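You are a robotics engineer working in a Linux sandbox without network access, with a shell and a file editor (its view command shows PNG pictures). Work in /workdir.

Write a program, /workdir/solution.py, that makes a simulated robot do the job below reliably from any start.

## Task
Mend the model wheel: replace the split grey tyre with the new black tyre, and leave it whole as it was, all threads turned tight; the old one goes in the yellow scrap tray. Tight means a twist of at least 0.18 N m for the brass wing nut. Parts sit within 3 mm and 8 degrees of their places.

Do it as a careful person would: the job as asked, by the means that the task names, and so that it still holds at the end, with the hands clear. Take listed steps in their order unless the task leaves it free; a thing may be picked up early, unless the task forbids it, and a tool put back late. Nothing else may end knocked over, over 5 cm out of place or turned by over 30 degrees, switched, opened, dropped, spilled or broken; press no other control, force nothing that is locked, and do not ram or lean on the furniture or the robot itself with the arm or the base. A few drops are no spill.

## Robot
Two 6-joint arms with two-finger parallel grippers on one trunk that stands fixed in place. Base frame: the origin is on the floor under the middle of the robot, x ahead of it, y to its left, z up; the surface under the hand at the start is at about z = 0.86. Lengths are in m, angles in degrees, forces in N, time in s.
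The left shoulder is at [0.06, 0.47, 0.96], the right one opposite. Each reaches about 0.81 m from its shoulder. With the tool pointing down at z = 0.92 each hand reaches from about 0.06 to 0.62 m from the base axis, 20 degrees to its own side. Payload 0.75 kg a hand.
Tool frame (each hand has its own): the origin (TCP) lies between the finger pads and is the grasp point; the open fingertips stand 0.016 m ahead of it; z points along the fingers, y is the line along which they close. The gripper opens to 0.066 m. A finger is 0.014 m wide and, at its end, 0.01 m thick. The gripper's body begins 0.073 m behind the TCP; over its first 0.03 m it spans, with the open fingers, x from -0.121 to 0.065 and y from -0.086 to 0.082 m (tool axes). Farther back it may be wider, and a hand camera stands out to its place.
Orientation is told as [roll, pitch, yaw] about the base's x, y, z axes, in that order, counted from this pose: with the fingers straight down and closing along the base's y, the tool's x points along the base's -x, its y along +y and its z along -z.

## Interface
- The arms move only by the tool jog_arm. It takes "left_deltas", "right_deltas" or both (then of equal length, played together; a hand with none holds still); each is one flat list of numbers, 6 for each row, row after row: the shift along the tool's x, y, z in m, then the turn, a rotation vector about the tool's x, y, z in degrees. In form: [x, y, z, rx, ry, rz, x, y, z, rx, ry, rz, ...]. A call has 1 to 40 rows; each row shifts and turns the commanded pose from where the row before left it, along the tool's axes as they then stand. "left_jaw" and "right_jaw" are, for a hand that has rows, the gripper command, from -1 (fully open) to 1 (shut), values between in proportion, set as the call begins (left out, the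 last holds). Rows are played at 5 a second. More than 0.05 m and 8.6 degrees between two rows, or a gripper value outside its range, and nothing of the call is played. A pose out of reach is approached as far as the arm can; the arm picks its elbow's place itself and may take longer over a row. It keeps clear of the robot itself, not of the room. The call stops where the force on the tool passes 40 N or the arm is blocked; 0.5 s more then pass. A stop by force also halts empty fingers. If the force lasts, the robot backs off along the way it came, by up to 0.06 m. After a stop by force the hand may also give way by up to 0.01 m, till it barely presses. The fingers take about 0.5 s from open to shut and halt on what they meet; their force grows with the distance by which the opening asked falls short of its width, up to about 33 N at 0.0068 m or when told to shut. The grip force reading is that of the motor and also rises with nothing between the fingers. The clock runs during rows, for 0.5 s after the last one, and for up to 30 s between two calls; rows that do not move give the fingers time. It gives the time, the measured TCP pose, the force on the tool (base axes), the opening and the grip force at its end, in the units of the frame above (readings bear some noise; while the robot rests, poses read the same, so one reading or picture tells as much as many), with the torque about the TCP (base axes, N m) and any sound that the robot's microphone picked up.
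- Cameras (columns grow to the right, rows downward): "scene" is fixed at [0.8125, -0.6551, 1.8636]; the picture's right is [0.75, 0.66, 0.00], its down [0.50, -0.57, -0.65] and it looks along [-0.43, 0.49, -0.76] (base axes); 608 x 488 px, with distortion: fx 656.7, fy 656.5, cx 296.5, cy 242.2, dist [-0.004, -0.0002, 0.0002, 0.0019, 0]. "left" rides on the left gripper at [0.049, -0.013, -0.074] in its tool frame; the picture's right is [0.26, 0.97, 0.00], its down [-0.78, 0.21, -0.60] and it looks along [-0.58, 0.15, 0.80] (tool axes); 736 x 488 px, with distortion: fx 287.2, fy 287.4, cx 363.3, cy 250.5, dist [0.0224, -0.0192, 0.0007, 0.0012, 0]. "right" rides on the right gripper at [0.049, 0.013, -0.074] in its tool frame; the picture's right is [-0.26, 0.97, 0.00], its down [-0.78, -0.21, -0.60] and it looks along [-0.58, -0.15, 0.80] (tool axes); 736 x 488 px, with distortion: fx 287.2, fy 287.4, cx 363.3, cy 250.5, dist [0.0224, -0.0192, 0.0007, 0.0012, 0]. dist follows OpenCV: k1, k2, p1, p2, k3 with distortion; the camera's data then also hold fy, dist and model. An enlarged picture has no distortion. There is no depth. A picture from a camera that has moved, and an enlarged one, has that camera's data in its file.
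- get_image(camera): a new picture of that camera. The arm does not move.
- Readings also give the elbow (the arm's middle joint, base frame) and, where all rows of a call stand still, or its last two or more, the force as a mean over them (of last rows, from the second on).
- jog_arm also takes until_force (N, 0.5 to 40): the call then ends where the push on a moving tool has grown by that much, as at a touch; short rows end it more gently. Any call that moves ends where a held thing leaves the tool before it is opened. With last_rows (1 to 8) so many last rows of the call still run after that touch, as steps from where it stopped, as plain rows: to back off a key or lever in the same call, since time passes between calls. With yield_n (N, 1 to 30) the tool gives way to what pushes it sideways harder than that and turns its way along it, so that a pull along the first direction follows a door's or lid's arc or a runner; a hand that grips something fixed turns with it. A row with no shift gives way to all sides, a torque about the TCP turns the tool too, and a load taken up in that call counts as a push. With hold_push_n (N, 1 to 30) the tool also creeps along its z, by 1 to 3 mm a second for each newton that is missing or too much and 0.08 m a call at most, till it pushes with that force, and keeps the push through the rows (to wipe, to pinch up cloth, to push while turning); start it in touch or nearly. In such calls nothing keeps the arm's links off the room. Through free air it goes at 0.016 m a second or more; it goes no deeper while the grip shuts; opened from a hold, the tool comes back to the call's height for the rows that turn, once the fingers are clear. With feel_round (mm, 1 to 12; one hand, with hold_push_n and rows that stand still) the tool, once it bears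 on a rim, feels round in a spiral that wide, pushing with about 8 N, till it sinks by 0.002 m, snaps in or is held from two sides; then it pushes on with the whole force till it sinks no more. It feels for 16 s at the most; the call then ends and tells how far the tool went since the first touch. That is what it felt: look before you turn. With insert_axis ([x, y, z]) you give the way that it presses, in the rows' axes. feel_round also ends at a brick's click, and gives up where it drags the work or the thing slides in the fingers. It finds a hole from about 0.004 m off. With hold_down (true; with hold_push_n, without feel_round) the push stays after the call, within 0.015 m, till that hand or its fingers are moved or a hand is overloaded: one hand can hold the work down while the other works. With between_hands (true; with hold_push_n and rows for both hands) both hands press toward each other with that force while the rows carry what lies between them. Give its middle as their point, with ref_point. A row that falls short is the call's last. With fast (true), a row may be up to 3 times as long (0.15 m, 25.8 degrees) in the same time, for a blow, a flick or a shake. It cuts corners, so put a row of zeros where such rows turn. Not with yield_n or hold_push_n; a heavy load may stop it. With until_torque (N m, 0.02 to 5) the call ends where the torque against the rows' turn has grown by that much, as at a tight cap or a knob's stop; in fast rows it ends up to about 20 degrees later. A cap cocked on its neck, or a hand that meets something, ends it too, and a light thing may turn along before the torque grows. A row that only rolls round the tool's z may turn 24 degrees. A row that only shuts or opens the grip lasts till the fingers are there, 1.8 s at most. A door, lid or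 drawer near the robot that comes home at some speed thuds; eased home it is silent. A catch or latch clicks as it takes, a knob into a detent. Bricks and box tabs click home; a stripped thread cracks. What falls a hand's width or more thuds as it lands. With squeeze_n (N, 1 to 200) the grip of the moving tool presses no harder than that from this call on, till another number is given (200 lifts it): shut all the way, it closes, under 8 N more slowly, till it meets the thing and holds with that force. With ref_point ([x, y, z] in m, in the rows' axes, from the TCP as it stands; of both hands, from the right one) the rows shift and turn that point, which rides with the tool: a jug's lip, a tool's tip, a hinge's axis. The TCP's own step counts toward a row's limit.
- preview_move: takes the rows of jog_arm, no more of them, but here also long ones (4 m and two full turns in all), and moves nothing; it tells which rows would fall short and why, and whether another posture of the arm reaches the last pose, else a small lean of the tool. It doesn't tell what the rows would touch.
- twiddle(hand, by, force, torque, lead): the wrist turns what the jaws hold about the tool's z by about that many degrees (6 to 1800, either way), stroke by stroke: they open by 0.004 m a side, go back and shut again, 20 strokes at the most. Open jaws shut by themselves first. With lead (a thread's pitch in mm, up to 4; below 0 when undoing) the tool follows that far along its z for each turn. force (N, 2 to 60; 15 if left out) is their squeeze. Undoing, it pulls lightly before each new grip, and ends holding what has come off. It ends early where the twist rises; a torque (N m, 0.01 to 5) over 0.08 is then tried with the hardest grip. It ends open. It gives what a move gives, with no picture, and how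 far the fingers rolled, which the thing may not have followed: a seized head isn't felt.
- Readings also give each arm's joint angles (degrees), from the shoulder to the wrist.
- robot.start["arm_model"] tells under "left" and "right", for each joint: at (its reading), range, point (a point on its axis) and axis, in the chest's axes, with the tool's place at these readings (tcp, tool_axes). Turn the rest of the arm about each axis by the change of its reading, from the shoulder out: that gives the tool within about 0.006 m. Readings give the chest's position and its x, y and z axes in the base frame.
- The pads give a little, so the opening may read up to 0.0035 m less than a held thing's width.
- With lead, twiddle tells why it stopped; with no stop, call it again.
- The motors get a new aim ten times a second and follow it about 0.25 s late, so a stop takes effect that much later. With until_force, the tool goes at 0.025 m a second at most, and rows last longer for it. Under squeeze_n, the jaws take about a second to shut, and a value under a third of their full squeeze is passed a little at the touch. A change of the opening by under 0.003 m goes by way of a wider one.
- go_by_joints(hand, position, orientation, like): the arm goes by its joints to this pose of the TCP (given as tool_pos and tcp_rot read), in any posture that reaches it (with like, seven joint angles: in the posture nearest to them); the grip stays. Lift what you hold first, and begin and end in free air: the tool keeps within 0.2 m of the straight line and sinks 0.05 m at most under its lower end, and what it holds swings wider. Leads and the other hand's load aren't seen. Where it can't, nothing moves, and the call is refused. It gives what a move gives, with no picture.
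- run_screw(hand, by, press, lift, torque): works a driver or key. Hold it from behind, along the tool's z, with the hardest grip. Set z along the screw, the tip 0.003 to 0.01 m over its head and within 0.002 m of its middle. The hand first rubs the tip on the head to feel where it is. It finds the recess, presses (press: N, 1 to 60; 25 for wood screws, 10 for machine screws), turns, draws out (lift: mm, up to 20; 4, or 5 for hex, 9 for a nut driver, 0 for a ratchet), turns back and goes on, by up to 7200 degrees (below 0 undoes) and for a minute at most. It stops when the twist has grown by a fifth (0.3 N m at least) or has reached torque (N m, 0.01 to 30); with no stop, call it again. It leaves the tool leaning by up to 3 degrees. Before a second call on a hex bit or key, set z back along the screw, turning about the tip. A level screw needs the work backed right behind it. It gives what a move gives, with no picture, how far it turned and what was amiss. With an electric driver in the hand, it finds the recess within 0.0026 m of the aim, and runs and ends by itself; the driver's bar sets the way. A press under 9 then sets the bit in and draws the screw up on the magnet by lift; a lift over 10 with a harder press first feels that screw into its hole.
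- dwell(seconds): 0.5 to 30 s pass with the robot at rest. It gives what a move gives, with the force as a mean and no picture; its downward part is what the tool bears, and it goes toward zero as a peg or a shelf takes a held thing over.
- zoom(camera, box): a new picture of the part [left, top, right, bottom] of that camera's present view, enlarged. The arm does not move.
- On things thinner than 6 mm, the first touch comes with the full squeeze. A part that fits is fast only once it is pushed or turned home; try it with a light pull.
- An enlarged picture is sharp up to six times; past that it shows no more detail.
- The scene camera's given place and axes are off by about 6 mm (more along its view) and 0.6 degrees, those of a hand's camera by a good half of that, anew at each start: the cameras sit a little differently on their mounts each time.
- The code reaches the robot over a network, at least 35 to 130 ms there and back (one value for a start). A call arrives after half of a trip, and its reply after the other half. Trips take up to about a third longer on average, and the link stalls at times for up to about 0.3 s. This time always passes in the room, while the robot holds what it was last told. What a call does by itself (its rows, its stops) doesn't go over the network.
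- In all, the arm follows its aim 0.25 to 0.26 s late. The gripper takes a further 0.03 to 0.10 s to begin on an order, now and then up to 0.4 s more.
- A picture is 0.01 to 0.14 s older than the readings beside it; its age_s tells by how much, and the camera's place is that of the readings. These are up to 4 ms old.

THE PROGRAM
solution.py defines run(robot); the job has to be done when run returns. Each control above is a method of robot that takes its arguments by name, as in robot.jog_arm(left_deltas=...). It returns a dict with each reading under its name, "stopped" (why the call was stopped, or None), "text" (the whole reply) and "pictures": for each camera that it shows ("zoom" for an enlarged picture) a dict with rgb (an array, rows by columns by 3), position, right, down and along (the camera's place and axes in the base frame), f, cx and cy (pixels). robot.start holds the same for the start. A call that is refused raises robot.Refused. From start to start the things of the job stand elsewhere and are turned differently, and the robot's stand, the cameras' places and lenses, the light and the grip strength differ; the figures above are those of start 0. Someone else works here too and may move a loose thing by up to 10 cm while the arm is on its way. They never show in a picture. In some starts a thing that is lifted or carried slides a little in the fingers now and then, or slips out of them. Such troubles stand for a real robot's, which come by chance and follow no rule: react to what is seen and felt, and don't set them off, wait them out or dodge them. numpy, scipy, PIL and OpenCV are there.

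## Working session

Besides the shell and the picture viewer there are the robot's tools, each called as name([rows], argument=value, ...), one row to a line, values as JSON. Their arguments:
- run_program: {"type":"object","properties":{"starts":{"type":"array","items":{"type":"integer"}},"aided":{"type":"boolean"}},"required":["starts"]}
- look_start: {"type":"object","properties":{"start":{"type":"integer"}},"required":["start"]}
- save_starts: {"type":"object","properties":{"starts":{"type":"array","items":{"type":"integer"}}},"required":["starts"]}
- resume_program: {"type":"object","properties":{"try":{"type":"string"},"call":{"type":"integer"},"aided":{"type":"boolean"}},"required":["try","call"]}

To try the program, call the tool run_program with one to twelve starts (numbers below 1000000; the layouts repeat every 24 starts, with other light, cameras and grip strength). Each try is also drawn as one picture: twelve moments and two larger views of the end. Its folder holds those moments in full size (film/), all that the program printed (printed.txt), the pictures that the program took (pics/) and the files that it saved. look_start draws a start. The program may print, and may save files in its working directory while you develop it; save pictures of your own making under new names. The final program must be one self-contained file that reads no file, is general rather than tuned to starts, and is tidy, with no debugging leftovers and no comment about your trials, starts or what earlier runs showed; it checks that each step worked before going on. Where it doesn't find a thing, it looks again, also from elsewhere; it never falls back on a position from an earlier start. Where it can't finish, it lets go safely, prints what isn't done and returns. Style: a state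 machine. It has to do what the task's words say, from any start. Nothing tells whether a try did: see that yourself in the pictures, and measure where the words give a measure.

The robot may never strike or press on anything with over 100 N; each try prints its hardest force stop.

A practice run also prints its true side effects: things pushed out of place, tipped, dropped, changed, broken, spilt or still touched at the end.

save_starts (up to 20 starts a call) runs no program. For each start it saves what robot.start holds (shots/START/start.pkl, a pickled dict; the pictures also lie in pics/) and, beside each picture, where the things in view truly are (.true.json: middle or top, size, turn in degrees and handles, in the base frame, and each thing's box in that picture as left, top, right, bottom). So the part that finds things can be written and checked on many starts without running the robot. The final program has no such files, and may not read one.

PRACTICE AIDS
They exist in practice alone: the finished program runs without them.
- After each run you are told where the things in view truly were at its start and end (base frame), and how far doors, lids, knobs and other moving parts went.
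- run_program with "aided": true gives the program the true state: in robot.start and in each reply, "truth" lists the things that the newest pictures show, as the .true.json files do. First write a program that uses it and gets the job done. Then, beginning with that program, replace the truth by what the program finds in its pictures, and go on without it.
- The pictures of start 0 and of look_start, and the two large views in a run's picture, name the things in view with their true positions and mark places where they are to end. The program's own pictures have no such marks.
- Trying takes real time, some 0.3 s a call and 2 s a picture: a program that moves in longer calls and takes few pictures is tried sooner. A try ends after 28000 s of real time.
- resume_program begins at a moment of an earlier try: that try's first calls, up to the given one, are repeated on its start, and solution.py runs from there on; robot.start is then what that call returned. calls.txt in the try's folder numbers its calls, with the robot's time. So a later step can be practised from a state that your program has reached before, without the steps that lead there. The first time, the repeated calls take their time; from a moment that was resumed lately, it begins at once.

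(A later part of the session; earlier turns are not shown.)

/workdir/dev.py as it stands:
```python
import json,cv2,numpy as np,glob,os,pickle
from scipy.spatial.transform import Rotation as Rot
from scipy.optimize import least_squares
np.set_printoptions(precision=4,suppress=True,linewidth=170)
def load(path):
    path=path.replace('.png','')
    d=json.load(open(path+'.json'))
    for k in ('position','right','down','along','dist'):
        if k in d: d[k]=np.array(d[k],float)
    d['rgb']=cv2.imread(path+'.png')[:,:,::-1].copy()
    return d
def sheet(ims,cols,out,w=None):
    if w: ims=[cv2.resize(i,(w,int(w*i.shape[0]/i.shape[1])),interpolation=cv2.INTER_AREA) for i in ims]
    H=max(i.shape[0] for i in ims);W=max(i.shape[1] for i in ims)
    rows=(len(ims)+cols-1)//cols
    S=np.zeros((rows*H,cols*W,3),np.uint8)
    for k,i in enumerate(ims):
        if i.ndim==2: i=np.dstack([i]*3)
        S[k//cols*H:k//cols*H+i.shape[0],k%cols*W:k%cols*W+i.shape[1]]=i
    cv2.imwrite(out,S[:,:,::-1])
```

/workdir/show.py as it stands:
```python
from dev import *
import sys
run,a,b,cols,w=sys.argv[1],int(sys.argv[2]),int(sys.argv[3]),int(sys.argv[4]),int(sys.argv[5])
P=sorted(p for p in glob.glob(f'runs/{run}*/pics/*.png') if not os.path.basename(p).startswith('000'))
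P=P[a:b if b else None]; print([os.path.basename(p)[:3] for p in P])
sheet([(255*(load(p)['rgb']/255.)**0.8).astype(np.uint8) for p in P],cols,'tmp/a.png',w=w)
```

View /workdir/tmp/a.png

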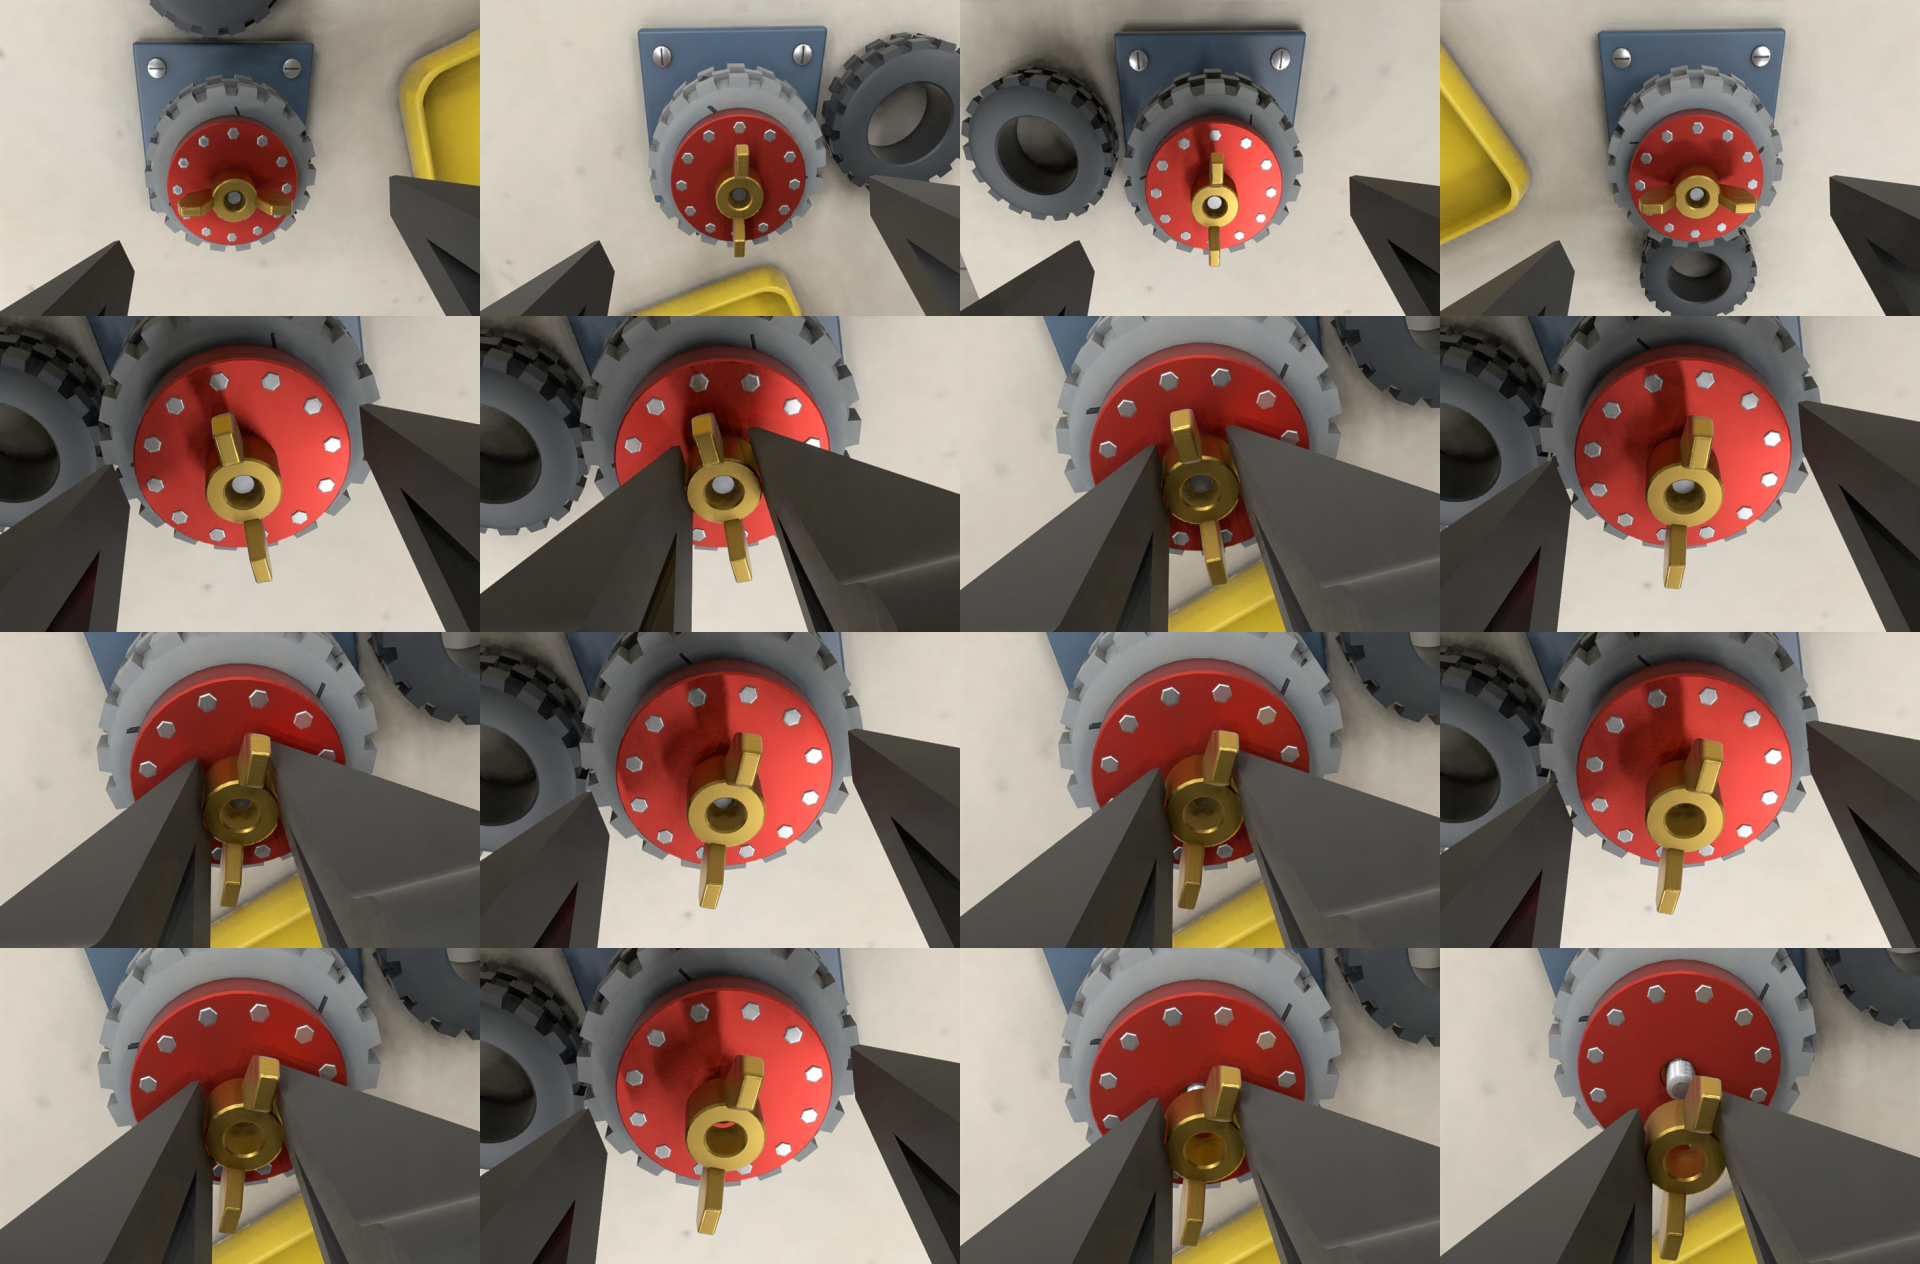

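```bash
cd /workdir; cat > t13.py <<'E'
from dev import *
for s in range(24):
    T={}
    for f in glob.glob(f'shots/{s}/pics/*.true.json'):
        D=json.load(open(f))
        for t in (D if isinstance(D,list) else D['things']):
            if 'centre' in t: T[t['name']]=t
    try:
        W=np.array((T.get('red bead ring') or T['split grey tyre'])['centre']); N=np.array(T['new black tyre']['centre']); Y=np.array(T['yellow scrap tray']['centre'])
    except Exception as e: print(s,list(T)); continue
    L=np.array([0.06,0.47]);R=np.array([0.06,-0.47])
    d=lambda p:f"L{np.linalg.norm(p[:2]-L):.3f} R{np.linalg.norm(p[:2]-R):.3f}"
    P=T.get('failed grey print with shifted layers')
    print(s,'W',W[:2],d(W),'| N',(N-W)[:2],d(N),'| Y',(Y-W)[:2],T['yellow scrap tray']['yaw'],d(Y),'| print',None if P is None else (np.array(P['centre'])-W)[:2])
E
python3 t13.py; tail -5 runs/024_start4/calls.txt; tail -3 runs/020_start4/calls.txt; ls runs/020_start4
```

```text
0 W [ 0.4  -0.17] L0.725 R0.453 | N [ 0.109 -0.006] L0.787 R0.537 | Y [-0.005  0.18 ] -81.0 L0.569 R0.585 | print [ 0.156 -0.099]
1 W [ 0.4  -0.07] L0.638 R0.525 | N [-0.058 -0.06 ] L0.663 R0.442 | Y [0.019 0.132] -99.0 L0.543 R0.642 | print [ 0.156 -0.099]
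2 W [0.4  0.03] L0.556 R0.605 | N [ 0.052 -0.224] L0.771 R0.479 | Y [-0.024  0.137] -70.0 L0.438 R0.711 | print [ 0.156 -0.099]
3 W [ 0.4  -0.07] L0.638 R0.525 | N [ 0.091 -0.025] L0.711 R0.571 | Y [0.062 0.14 ] -106.0 L0.567 R0.673 | print [ 0.156 -0.099]
4 W [ 0.4  -0.07] L0.638 R0.525 | N [-0.068 -0.004] L0.608 R0.480 | Y [0.003 0.149] -65.0 L0.520 R0.647 | print [ 0.156 -0.099]
5 W [0.4  0.08] L0.517 R0.647 | N [ 0.074 -0.002] L0.570 R0.687 | Y [ 0.043 -0.216] 92.0 L0.717 R0.508 | print [ 0.156 -0.099]
6 W [0.4  0.08] L0.517 R0.647 | N [-0.047 -0.095] L0.567 R0.541 | Y [-0.04   0.118] -77.0 L0.405 R0.732 | print [ 0.156 -0.099]
7 W [0.45 0.08] L0.552 R0.674 | N [-0.104 -0.039] L0.516 R0.586 | Y [-0.022  0.156] -115.0 L0.436 R0.796 | print [ 0.156 -0.099]
8 W [ 0.45 -0.12] L0.707 R0.524 | N [-0.074 -0.014] L0.682 R0.461 | Y [0.016 0.186] -89.0 L0.573 R0.672 | print [ 0.156 -0.099]
9 W [0.4  0.03] L0.556 R0.605 | N [ 0.059 -0.209] L0.762 R0.494 | Y [-0.002  0.141] -76.0 L0.451 R0.725 | print [ 0.156 -0.099]
10 W [0.4  0.03] L0.556 R0.605 | N [-0.064 -0.145] L0.647 R0.450 | Y [0.003 0.136] -69.0 L0.458 R0.723 | print [ 0.156 -0.099]
11 W [0.4  0.03] L0.556 R0.605 | N [ 0.064 -0.098] L0.673 R0.570 | Y [-0.016  0.122] -112.0 L0.454 R0.701 | print [ 0.156 -0.099]
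12 W [0.45 0.13] L0.517 R0.716 | N [-0.001 -0.07 ] L0.565 R0.657 | Y [0.017 0.161] -116.0 L0.445 R0.863 | print None
13 W [ 0.4  -0.07] L0.638 R0.525 | N [ 0.02  -0.066] L0.705 R0.491 | Y [0.05  0.149] -87.0 L0.552 R0.673 | print [ 0.156 -0.099]
14 W [0.4  0.03] L0.556 R0.605 | N [ 0.063 -0.209] L0.764 R0.497 | Y [0.01  0.162] -75.0 L0.447 R0.749 | print [ 0.156 -0.099]
15 W [0.4  0.08] L0.517 R0.647 | N [ 0.035 -0.19 ] L0.691 R0.520 | Y [-0.041  0.126] -79.0 L0.399 R0.739 | print [ 0.156 -0.099]
16 W [0.4  0.03] L0.556 R0.605 | N [ 0.085 -0.044] L0.644 R0.623 | Y [-0.013  0.161] -66.0 L0.430 R0.737 | print [ 0.156 -0.099]
17 W [ 0.4  -0.07] L0.638 R0.525 | N [-0.071 -0.012] L0.614 R0.472 | Y [0.06  0.166] -68.0 L0.548 R0.693 | print [ 0.156 -0.099]
18 W [0.4  0.13] L0.481 R0.690 | N [ 0.027 -0.095] L0.569 R0.624 | Y [-0.021  0.126] -88.0 L0.384 R0.793 | print [ 0.156 -0.099]
19 W [0.4  0.03] L0.556 R0.605 | N [ 0.063 -0.214] L0.768 R0.494 | Y [0.061 0.127] -113.0 L0.509 R0.744 | print [ 0.156 -0.099]
20 W [0.4  0.08] L0.517 R0.647 | N [ 0.069 -0.095] L0.634 R0.612 | Y [0.032 0.125] -79.0 L0.457 R0.771 | print [ 0.156 -0.099]
21 W [0.4  0.03] L0.556 R0.605 | N [-0.078  0.002] L0.510 R0.566 | Y [0.007 0.156] -125.0 L0.448 R0.742 | print [ 0.156 -0.099]
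22 W [ 0.4  -0.07] L0.638 R0.525 | N [ 0.072 -0.124] L0.781 R0.496 | Y [0.079 0.165] -56.0 L0.562 R0.703 | print [ 0.156 -0.099]
23 W [0.45 0.08] L0.552 R0.674 | N [-0.031 -0.133] L0.634 R0.550 | Y [0.044 0.118] -86.0 L0.512 R0.797 | print [ 0.156 -0.099]
333 422.7 s jog_arm
334 422.8 s zoom
335 424.2 s jog_arm
336 425.1 s jog_arm
337 425.2 s zoom
224 253.6 s jog_arm
225 254.5 s jog_arm
226 254.7 s zoom
calls.txt
film
film.png
pics
printed.txt
solution.py
state.pkl
```

```bash
cd /workdir; for r in 014 015 016 017 018 019; do echo $r $(ls runs/${r}_start4/pics/*.png | wc -l) $(tail -1 runs/${r}_start4/calls.txt); done; grep -l "tyre" runs/01[2-9]*/solution.py; python3 show.py 016 0 0 5 384
```

```text
014 13 126 171.7 s jog_arm
015 15 155 204.7 s jog_arm
016 8 196 242.8 s zoom
017 12 259 305.2 s zoom
018 7 282 335.9 s zoom
019 11 324 373.1 s zoom
runs/017_start4/solution.py
['195', '198', '201', '205', '212', '221', '225', '229']
```

View /workdir/tmp/a.png

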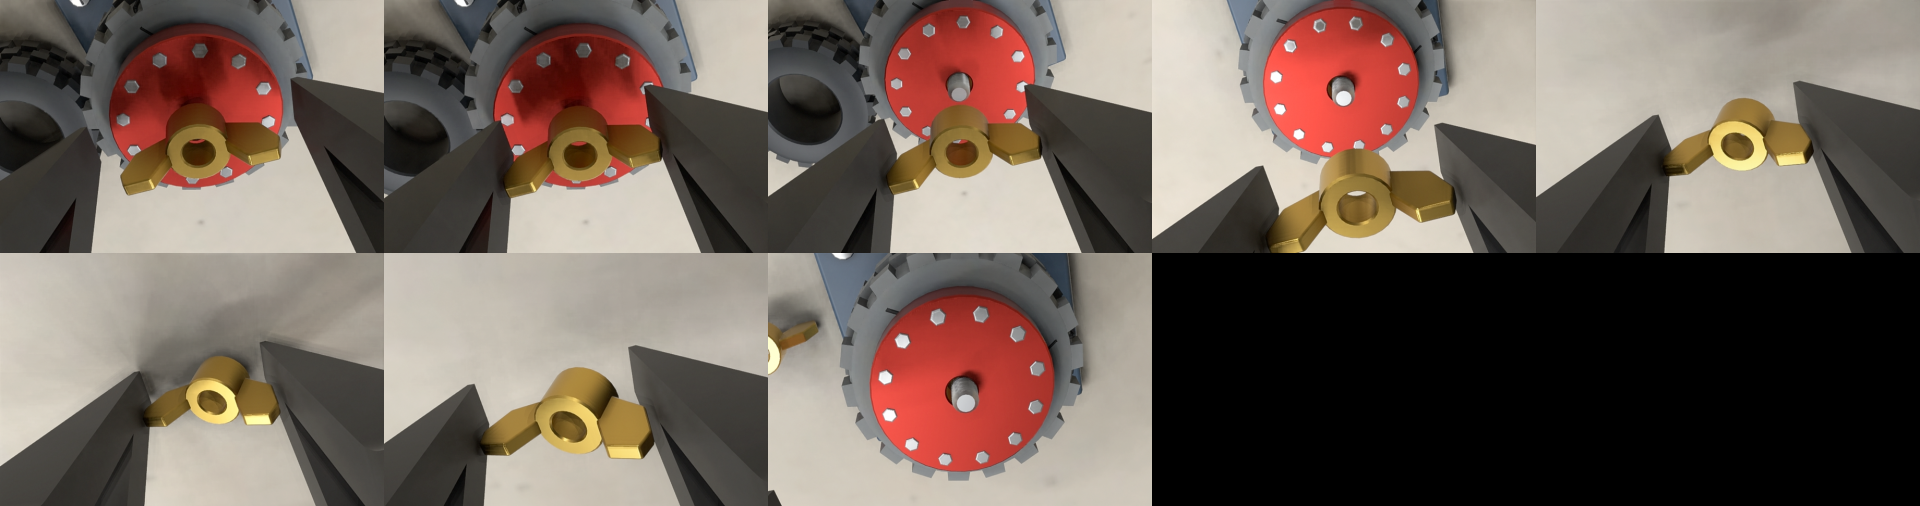

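```bash
cd /workdir; python3 - <<'E'
from dev import *
P=sorted(glob.glob('runs/017*/pics/*.png'))+sorted(glob.glob('runs/018*/pics/*.png'))+sorted(glob.glob('runs/019*/pics/*.png'))
P=[p for p in P if not os.path.basename(p).startswith('000')][:20]
print([p[5:8]+':'+os.path.basename(p)[:3] for p in P])
sheet([load(p)['rgb'] for p in P],4,'tmp/a.png',w=480)
E
tail -30 runs/017_start4/solution.py | cut -c1-260
```

```text
['017:231', '017:243', '017:246', '017:251', '017:260', '017:264', '017:276', '017:283', '017:288', '017:294', '017:297', '017:298', '018:300', '018:301', '018:305', '018:310', '018:316', '018:321', '018:324', '019:326']
def truth(link,*names):
    T=link.call('zoom',camera='scene',box=[0,0,600,480]).get('truth') or []
    print('   truth',[(t['name'].split()[-1],t['centre'],t['yaw'],t['tilt']) for t in T if 'centre' in t and any(n in t['name'] for n in names)])
def told(r,*names):
    print('   truth',[(t['name'].split()[-1],t['centre'],t['yaw'],t['tilt']) for t in r.get('truth',[]) if 'centre' in t and any(n in t['name'] for n in names)])

def run(robot):
    link=Link(robot); a,o,W,T,obs=restore(link,'/workdir/runs/013_start4/state.pkl')
    W0=at(W,0); az=a.azimuth(W); D=pointing_down(az)
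    a.settle(at(W,0.955),D,0.001,0.002); a.settle(at(W,0.936),D,side=0.001,height=0.001); say(a,'down',W0)
    a.open_to(0,5); say(a,'shut',W0); a.look(at(W,0.92),0.035)
    a.move(at(W,0.975),D,step=0.005); say(a,'lift',W0); a.look(at(W,0.95),0.035); told(link.reply,'ring','tyre','rim')
    S=at(W,0)+[0.0,-0.15,0]
    a.move(at(S,0.975),D);a.move(at(S,0.90),D); a.settle(at(S,0.89),D,0.002,0.002); say(a,'over',S); a.look(at(S,0.87),0.035)
    for k in range(4):
        a.jog([0,0,0.002,0,0,0]*3); say(a,'down',S)
    told(link.reply,'ring')
    a.open_to(0.06); a.move(at(S,0.92),D); a.look(at(S,0.87),0.035); told(link.reply,'ring')
    a.move(at(S,0.98),D); a.move(at(W,0.97),D,jaw=-1); a.look(at(W,0.91),0.04)
    a.settle(at(W,0.945),D,0.001,0.002); a.settle(at(W,0.912),D,0.0015,0.002); say(a,'down',W0)
    a.open_to(0,5); say(a,'shut',W0); a.look(at(W,0.91),0.04)
    for k in range(5):
        a.jog([0,0,-0.004,0,0,0]*3); say(a,'up',W0); 
    a.look(at(W,0.95),0.045); told(link.reply,'tyre','rim')
    S=at(T['yellow scrap tray']['centre'],0); 
    a.move(at(W,0.98),D); a.move(at(W,0.98)-0.06*along(az),D); a.look(at(W,0.91),0.04)
    S=at(W,0)+[0.0,-0.24,0]
    a.move(at(S,0.98),D); a.move(at(S,0.88),D,step=0.01); a.open_to(0.066); a.move(at(S,0.98),D); a.look(at(S,0.87),0.04)
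    a.move(at(W,0.97),D); a.look(at(W,0.91),0.04); told(link.reply,'tyre','rim')
    z=robot.zoom(camera='scene',box=[260,250,380,370])
```

View /workdir/tmp/a.png

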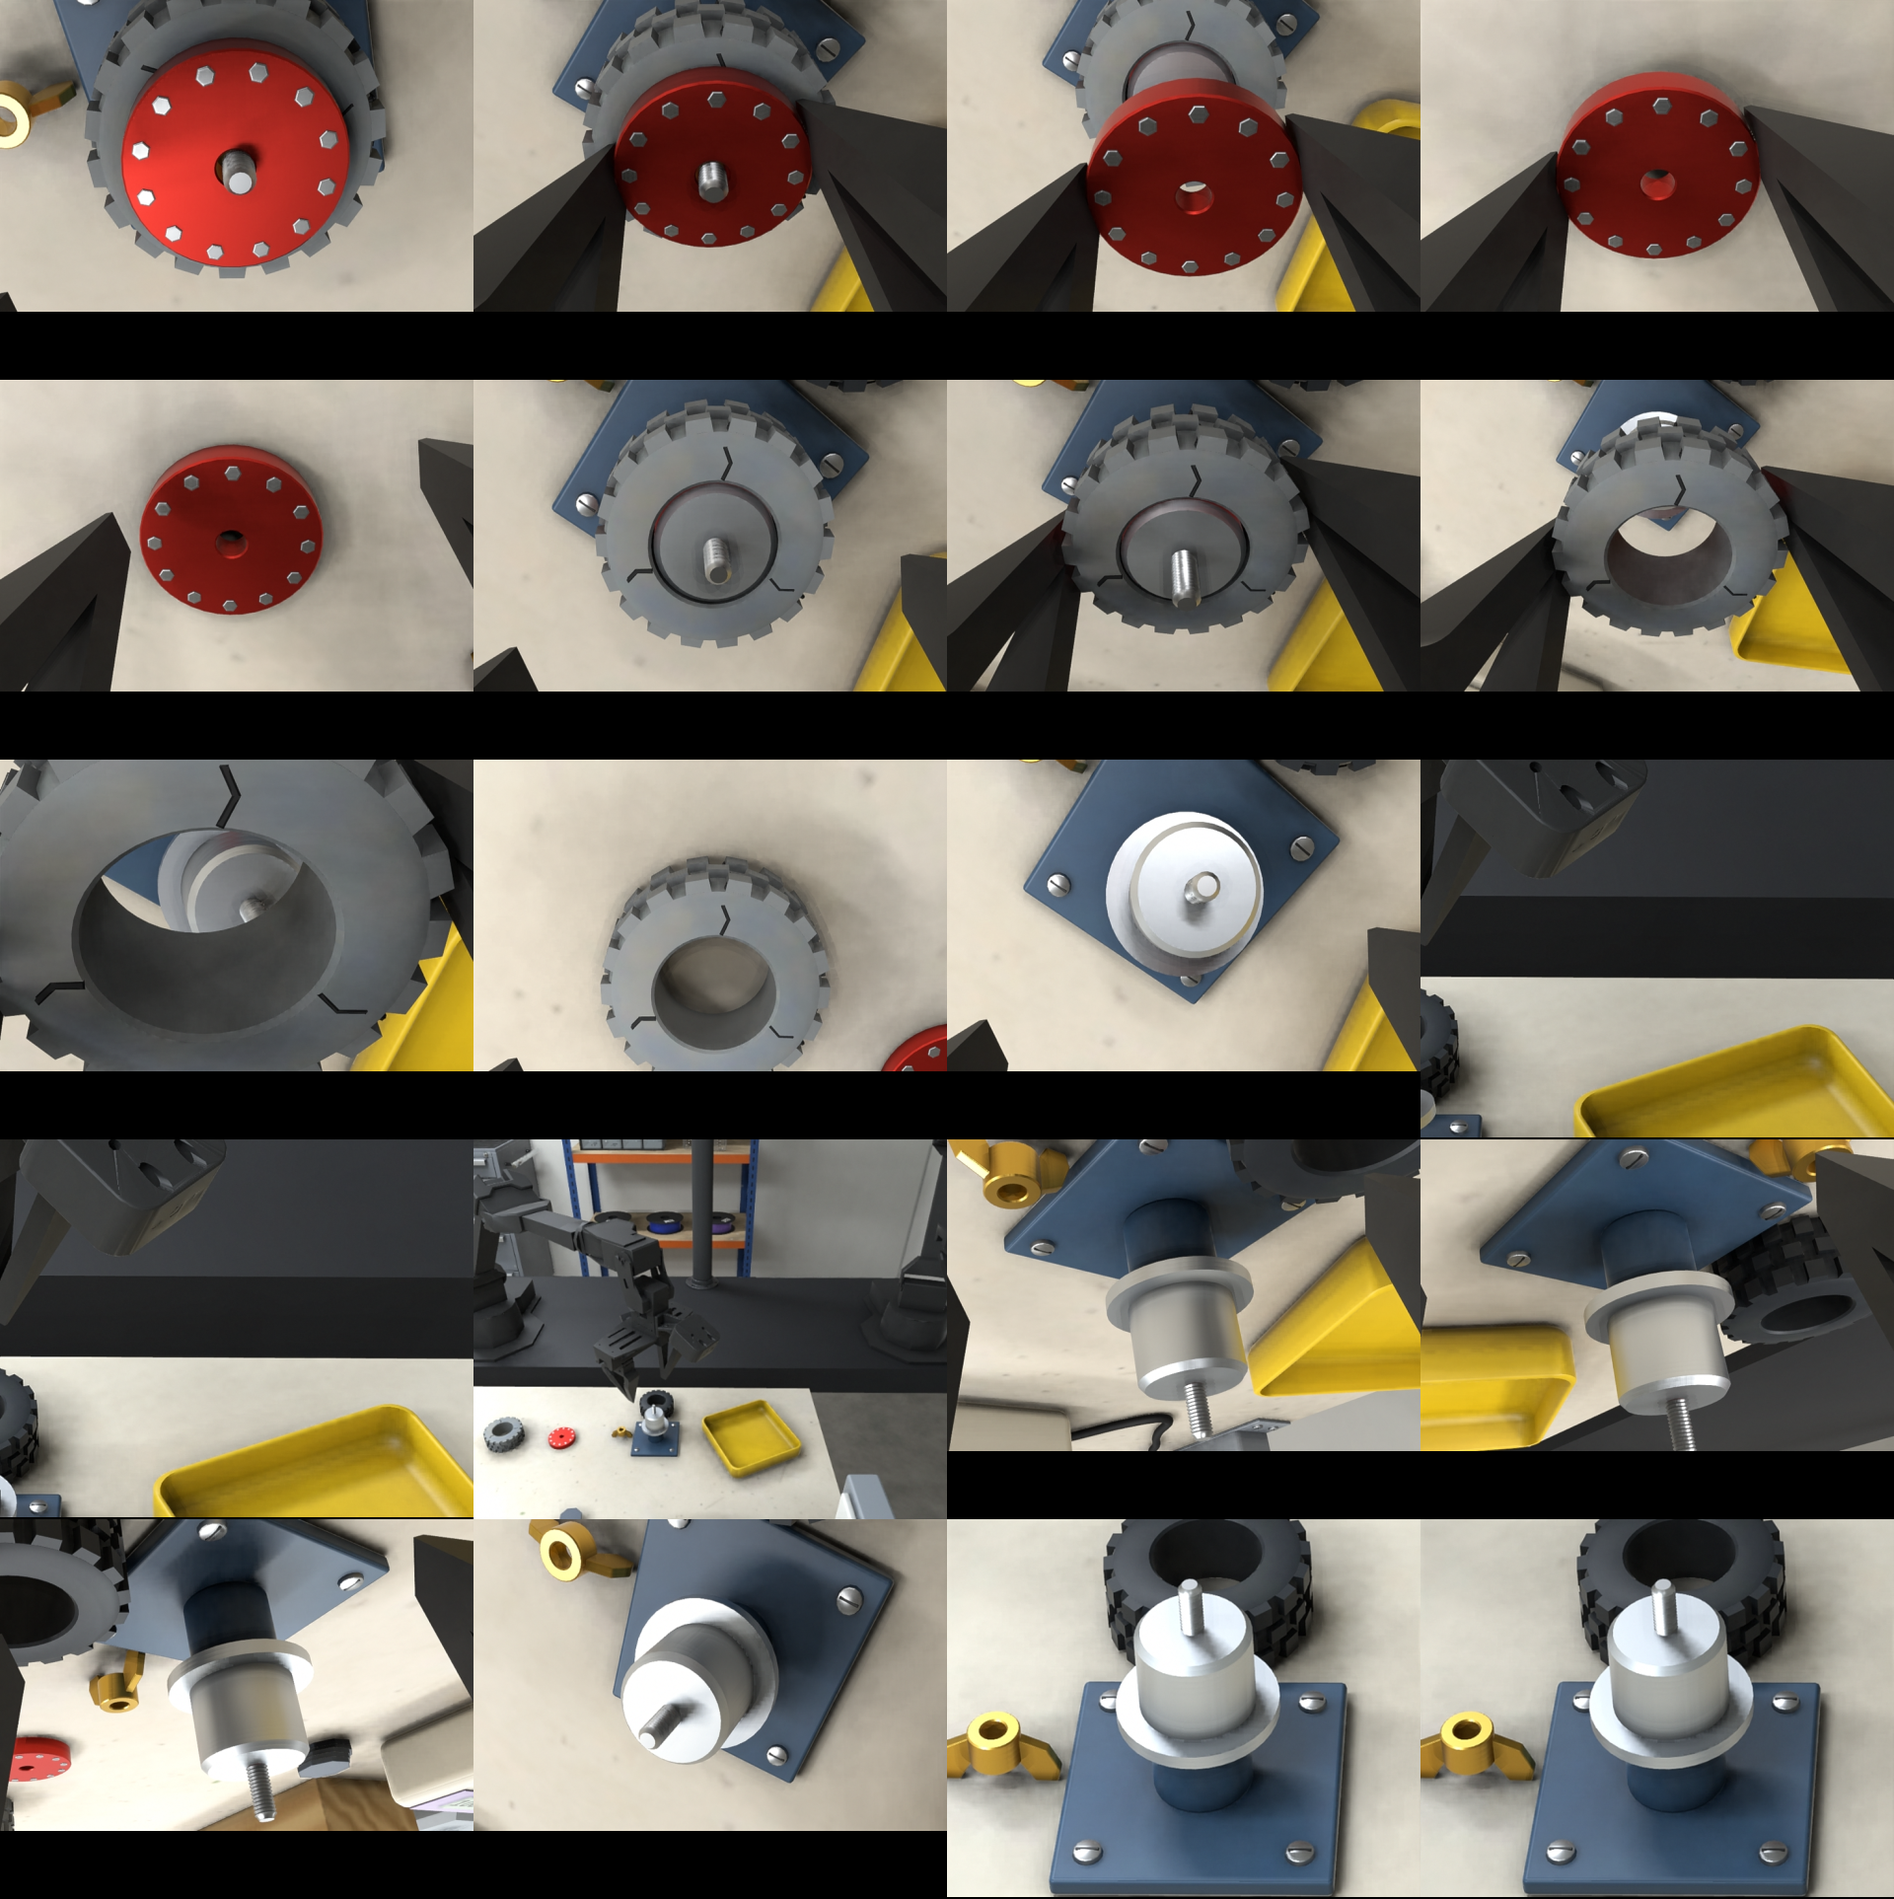

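```bash
cd /workdir; python3 - <<'E'
from dev import *
a=load('runs/016_start4/pics/205_zoom.png')['rgb'][230:488,230:620]
b=load('runs/016_start4/pics/225_zoom.png')['rgb'][180:438,150:540]
c=load(glob.glob('runs/019_start4/pics/326*.png')[0])['rgb']; print(c.shape); c=c[220:349,0:195]
d=load(glob.glob('runs/020_start4/pics/037*.png')[0])['rgb'][130:470,140:654]
sheet([cv2.resize(i,(780,516),interpolation=cv2.INTER_CUBIC) for i in (a,b,c,d)],2,'tmp/a.png')
print({k:v for k,v in load('runs/016_start4/pics/205_zoom.png').items() if k!='rgb'})
E
```

```text
(486, 608, 3)
{'position': array([ 0.3512, -0.0524,  1.061 ]), 'right': array([ 0.2715,  0.9618, -0.0349]), 'down': array([ 0.7498, -0.1887,  0.6342]), 'along': array([ 0.6034, -0.1983, -0.7724]), 'f': 1031.0, 'cx': 332.0, 'cy': 456.0, 'age_s': 0.039}
```

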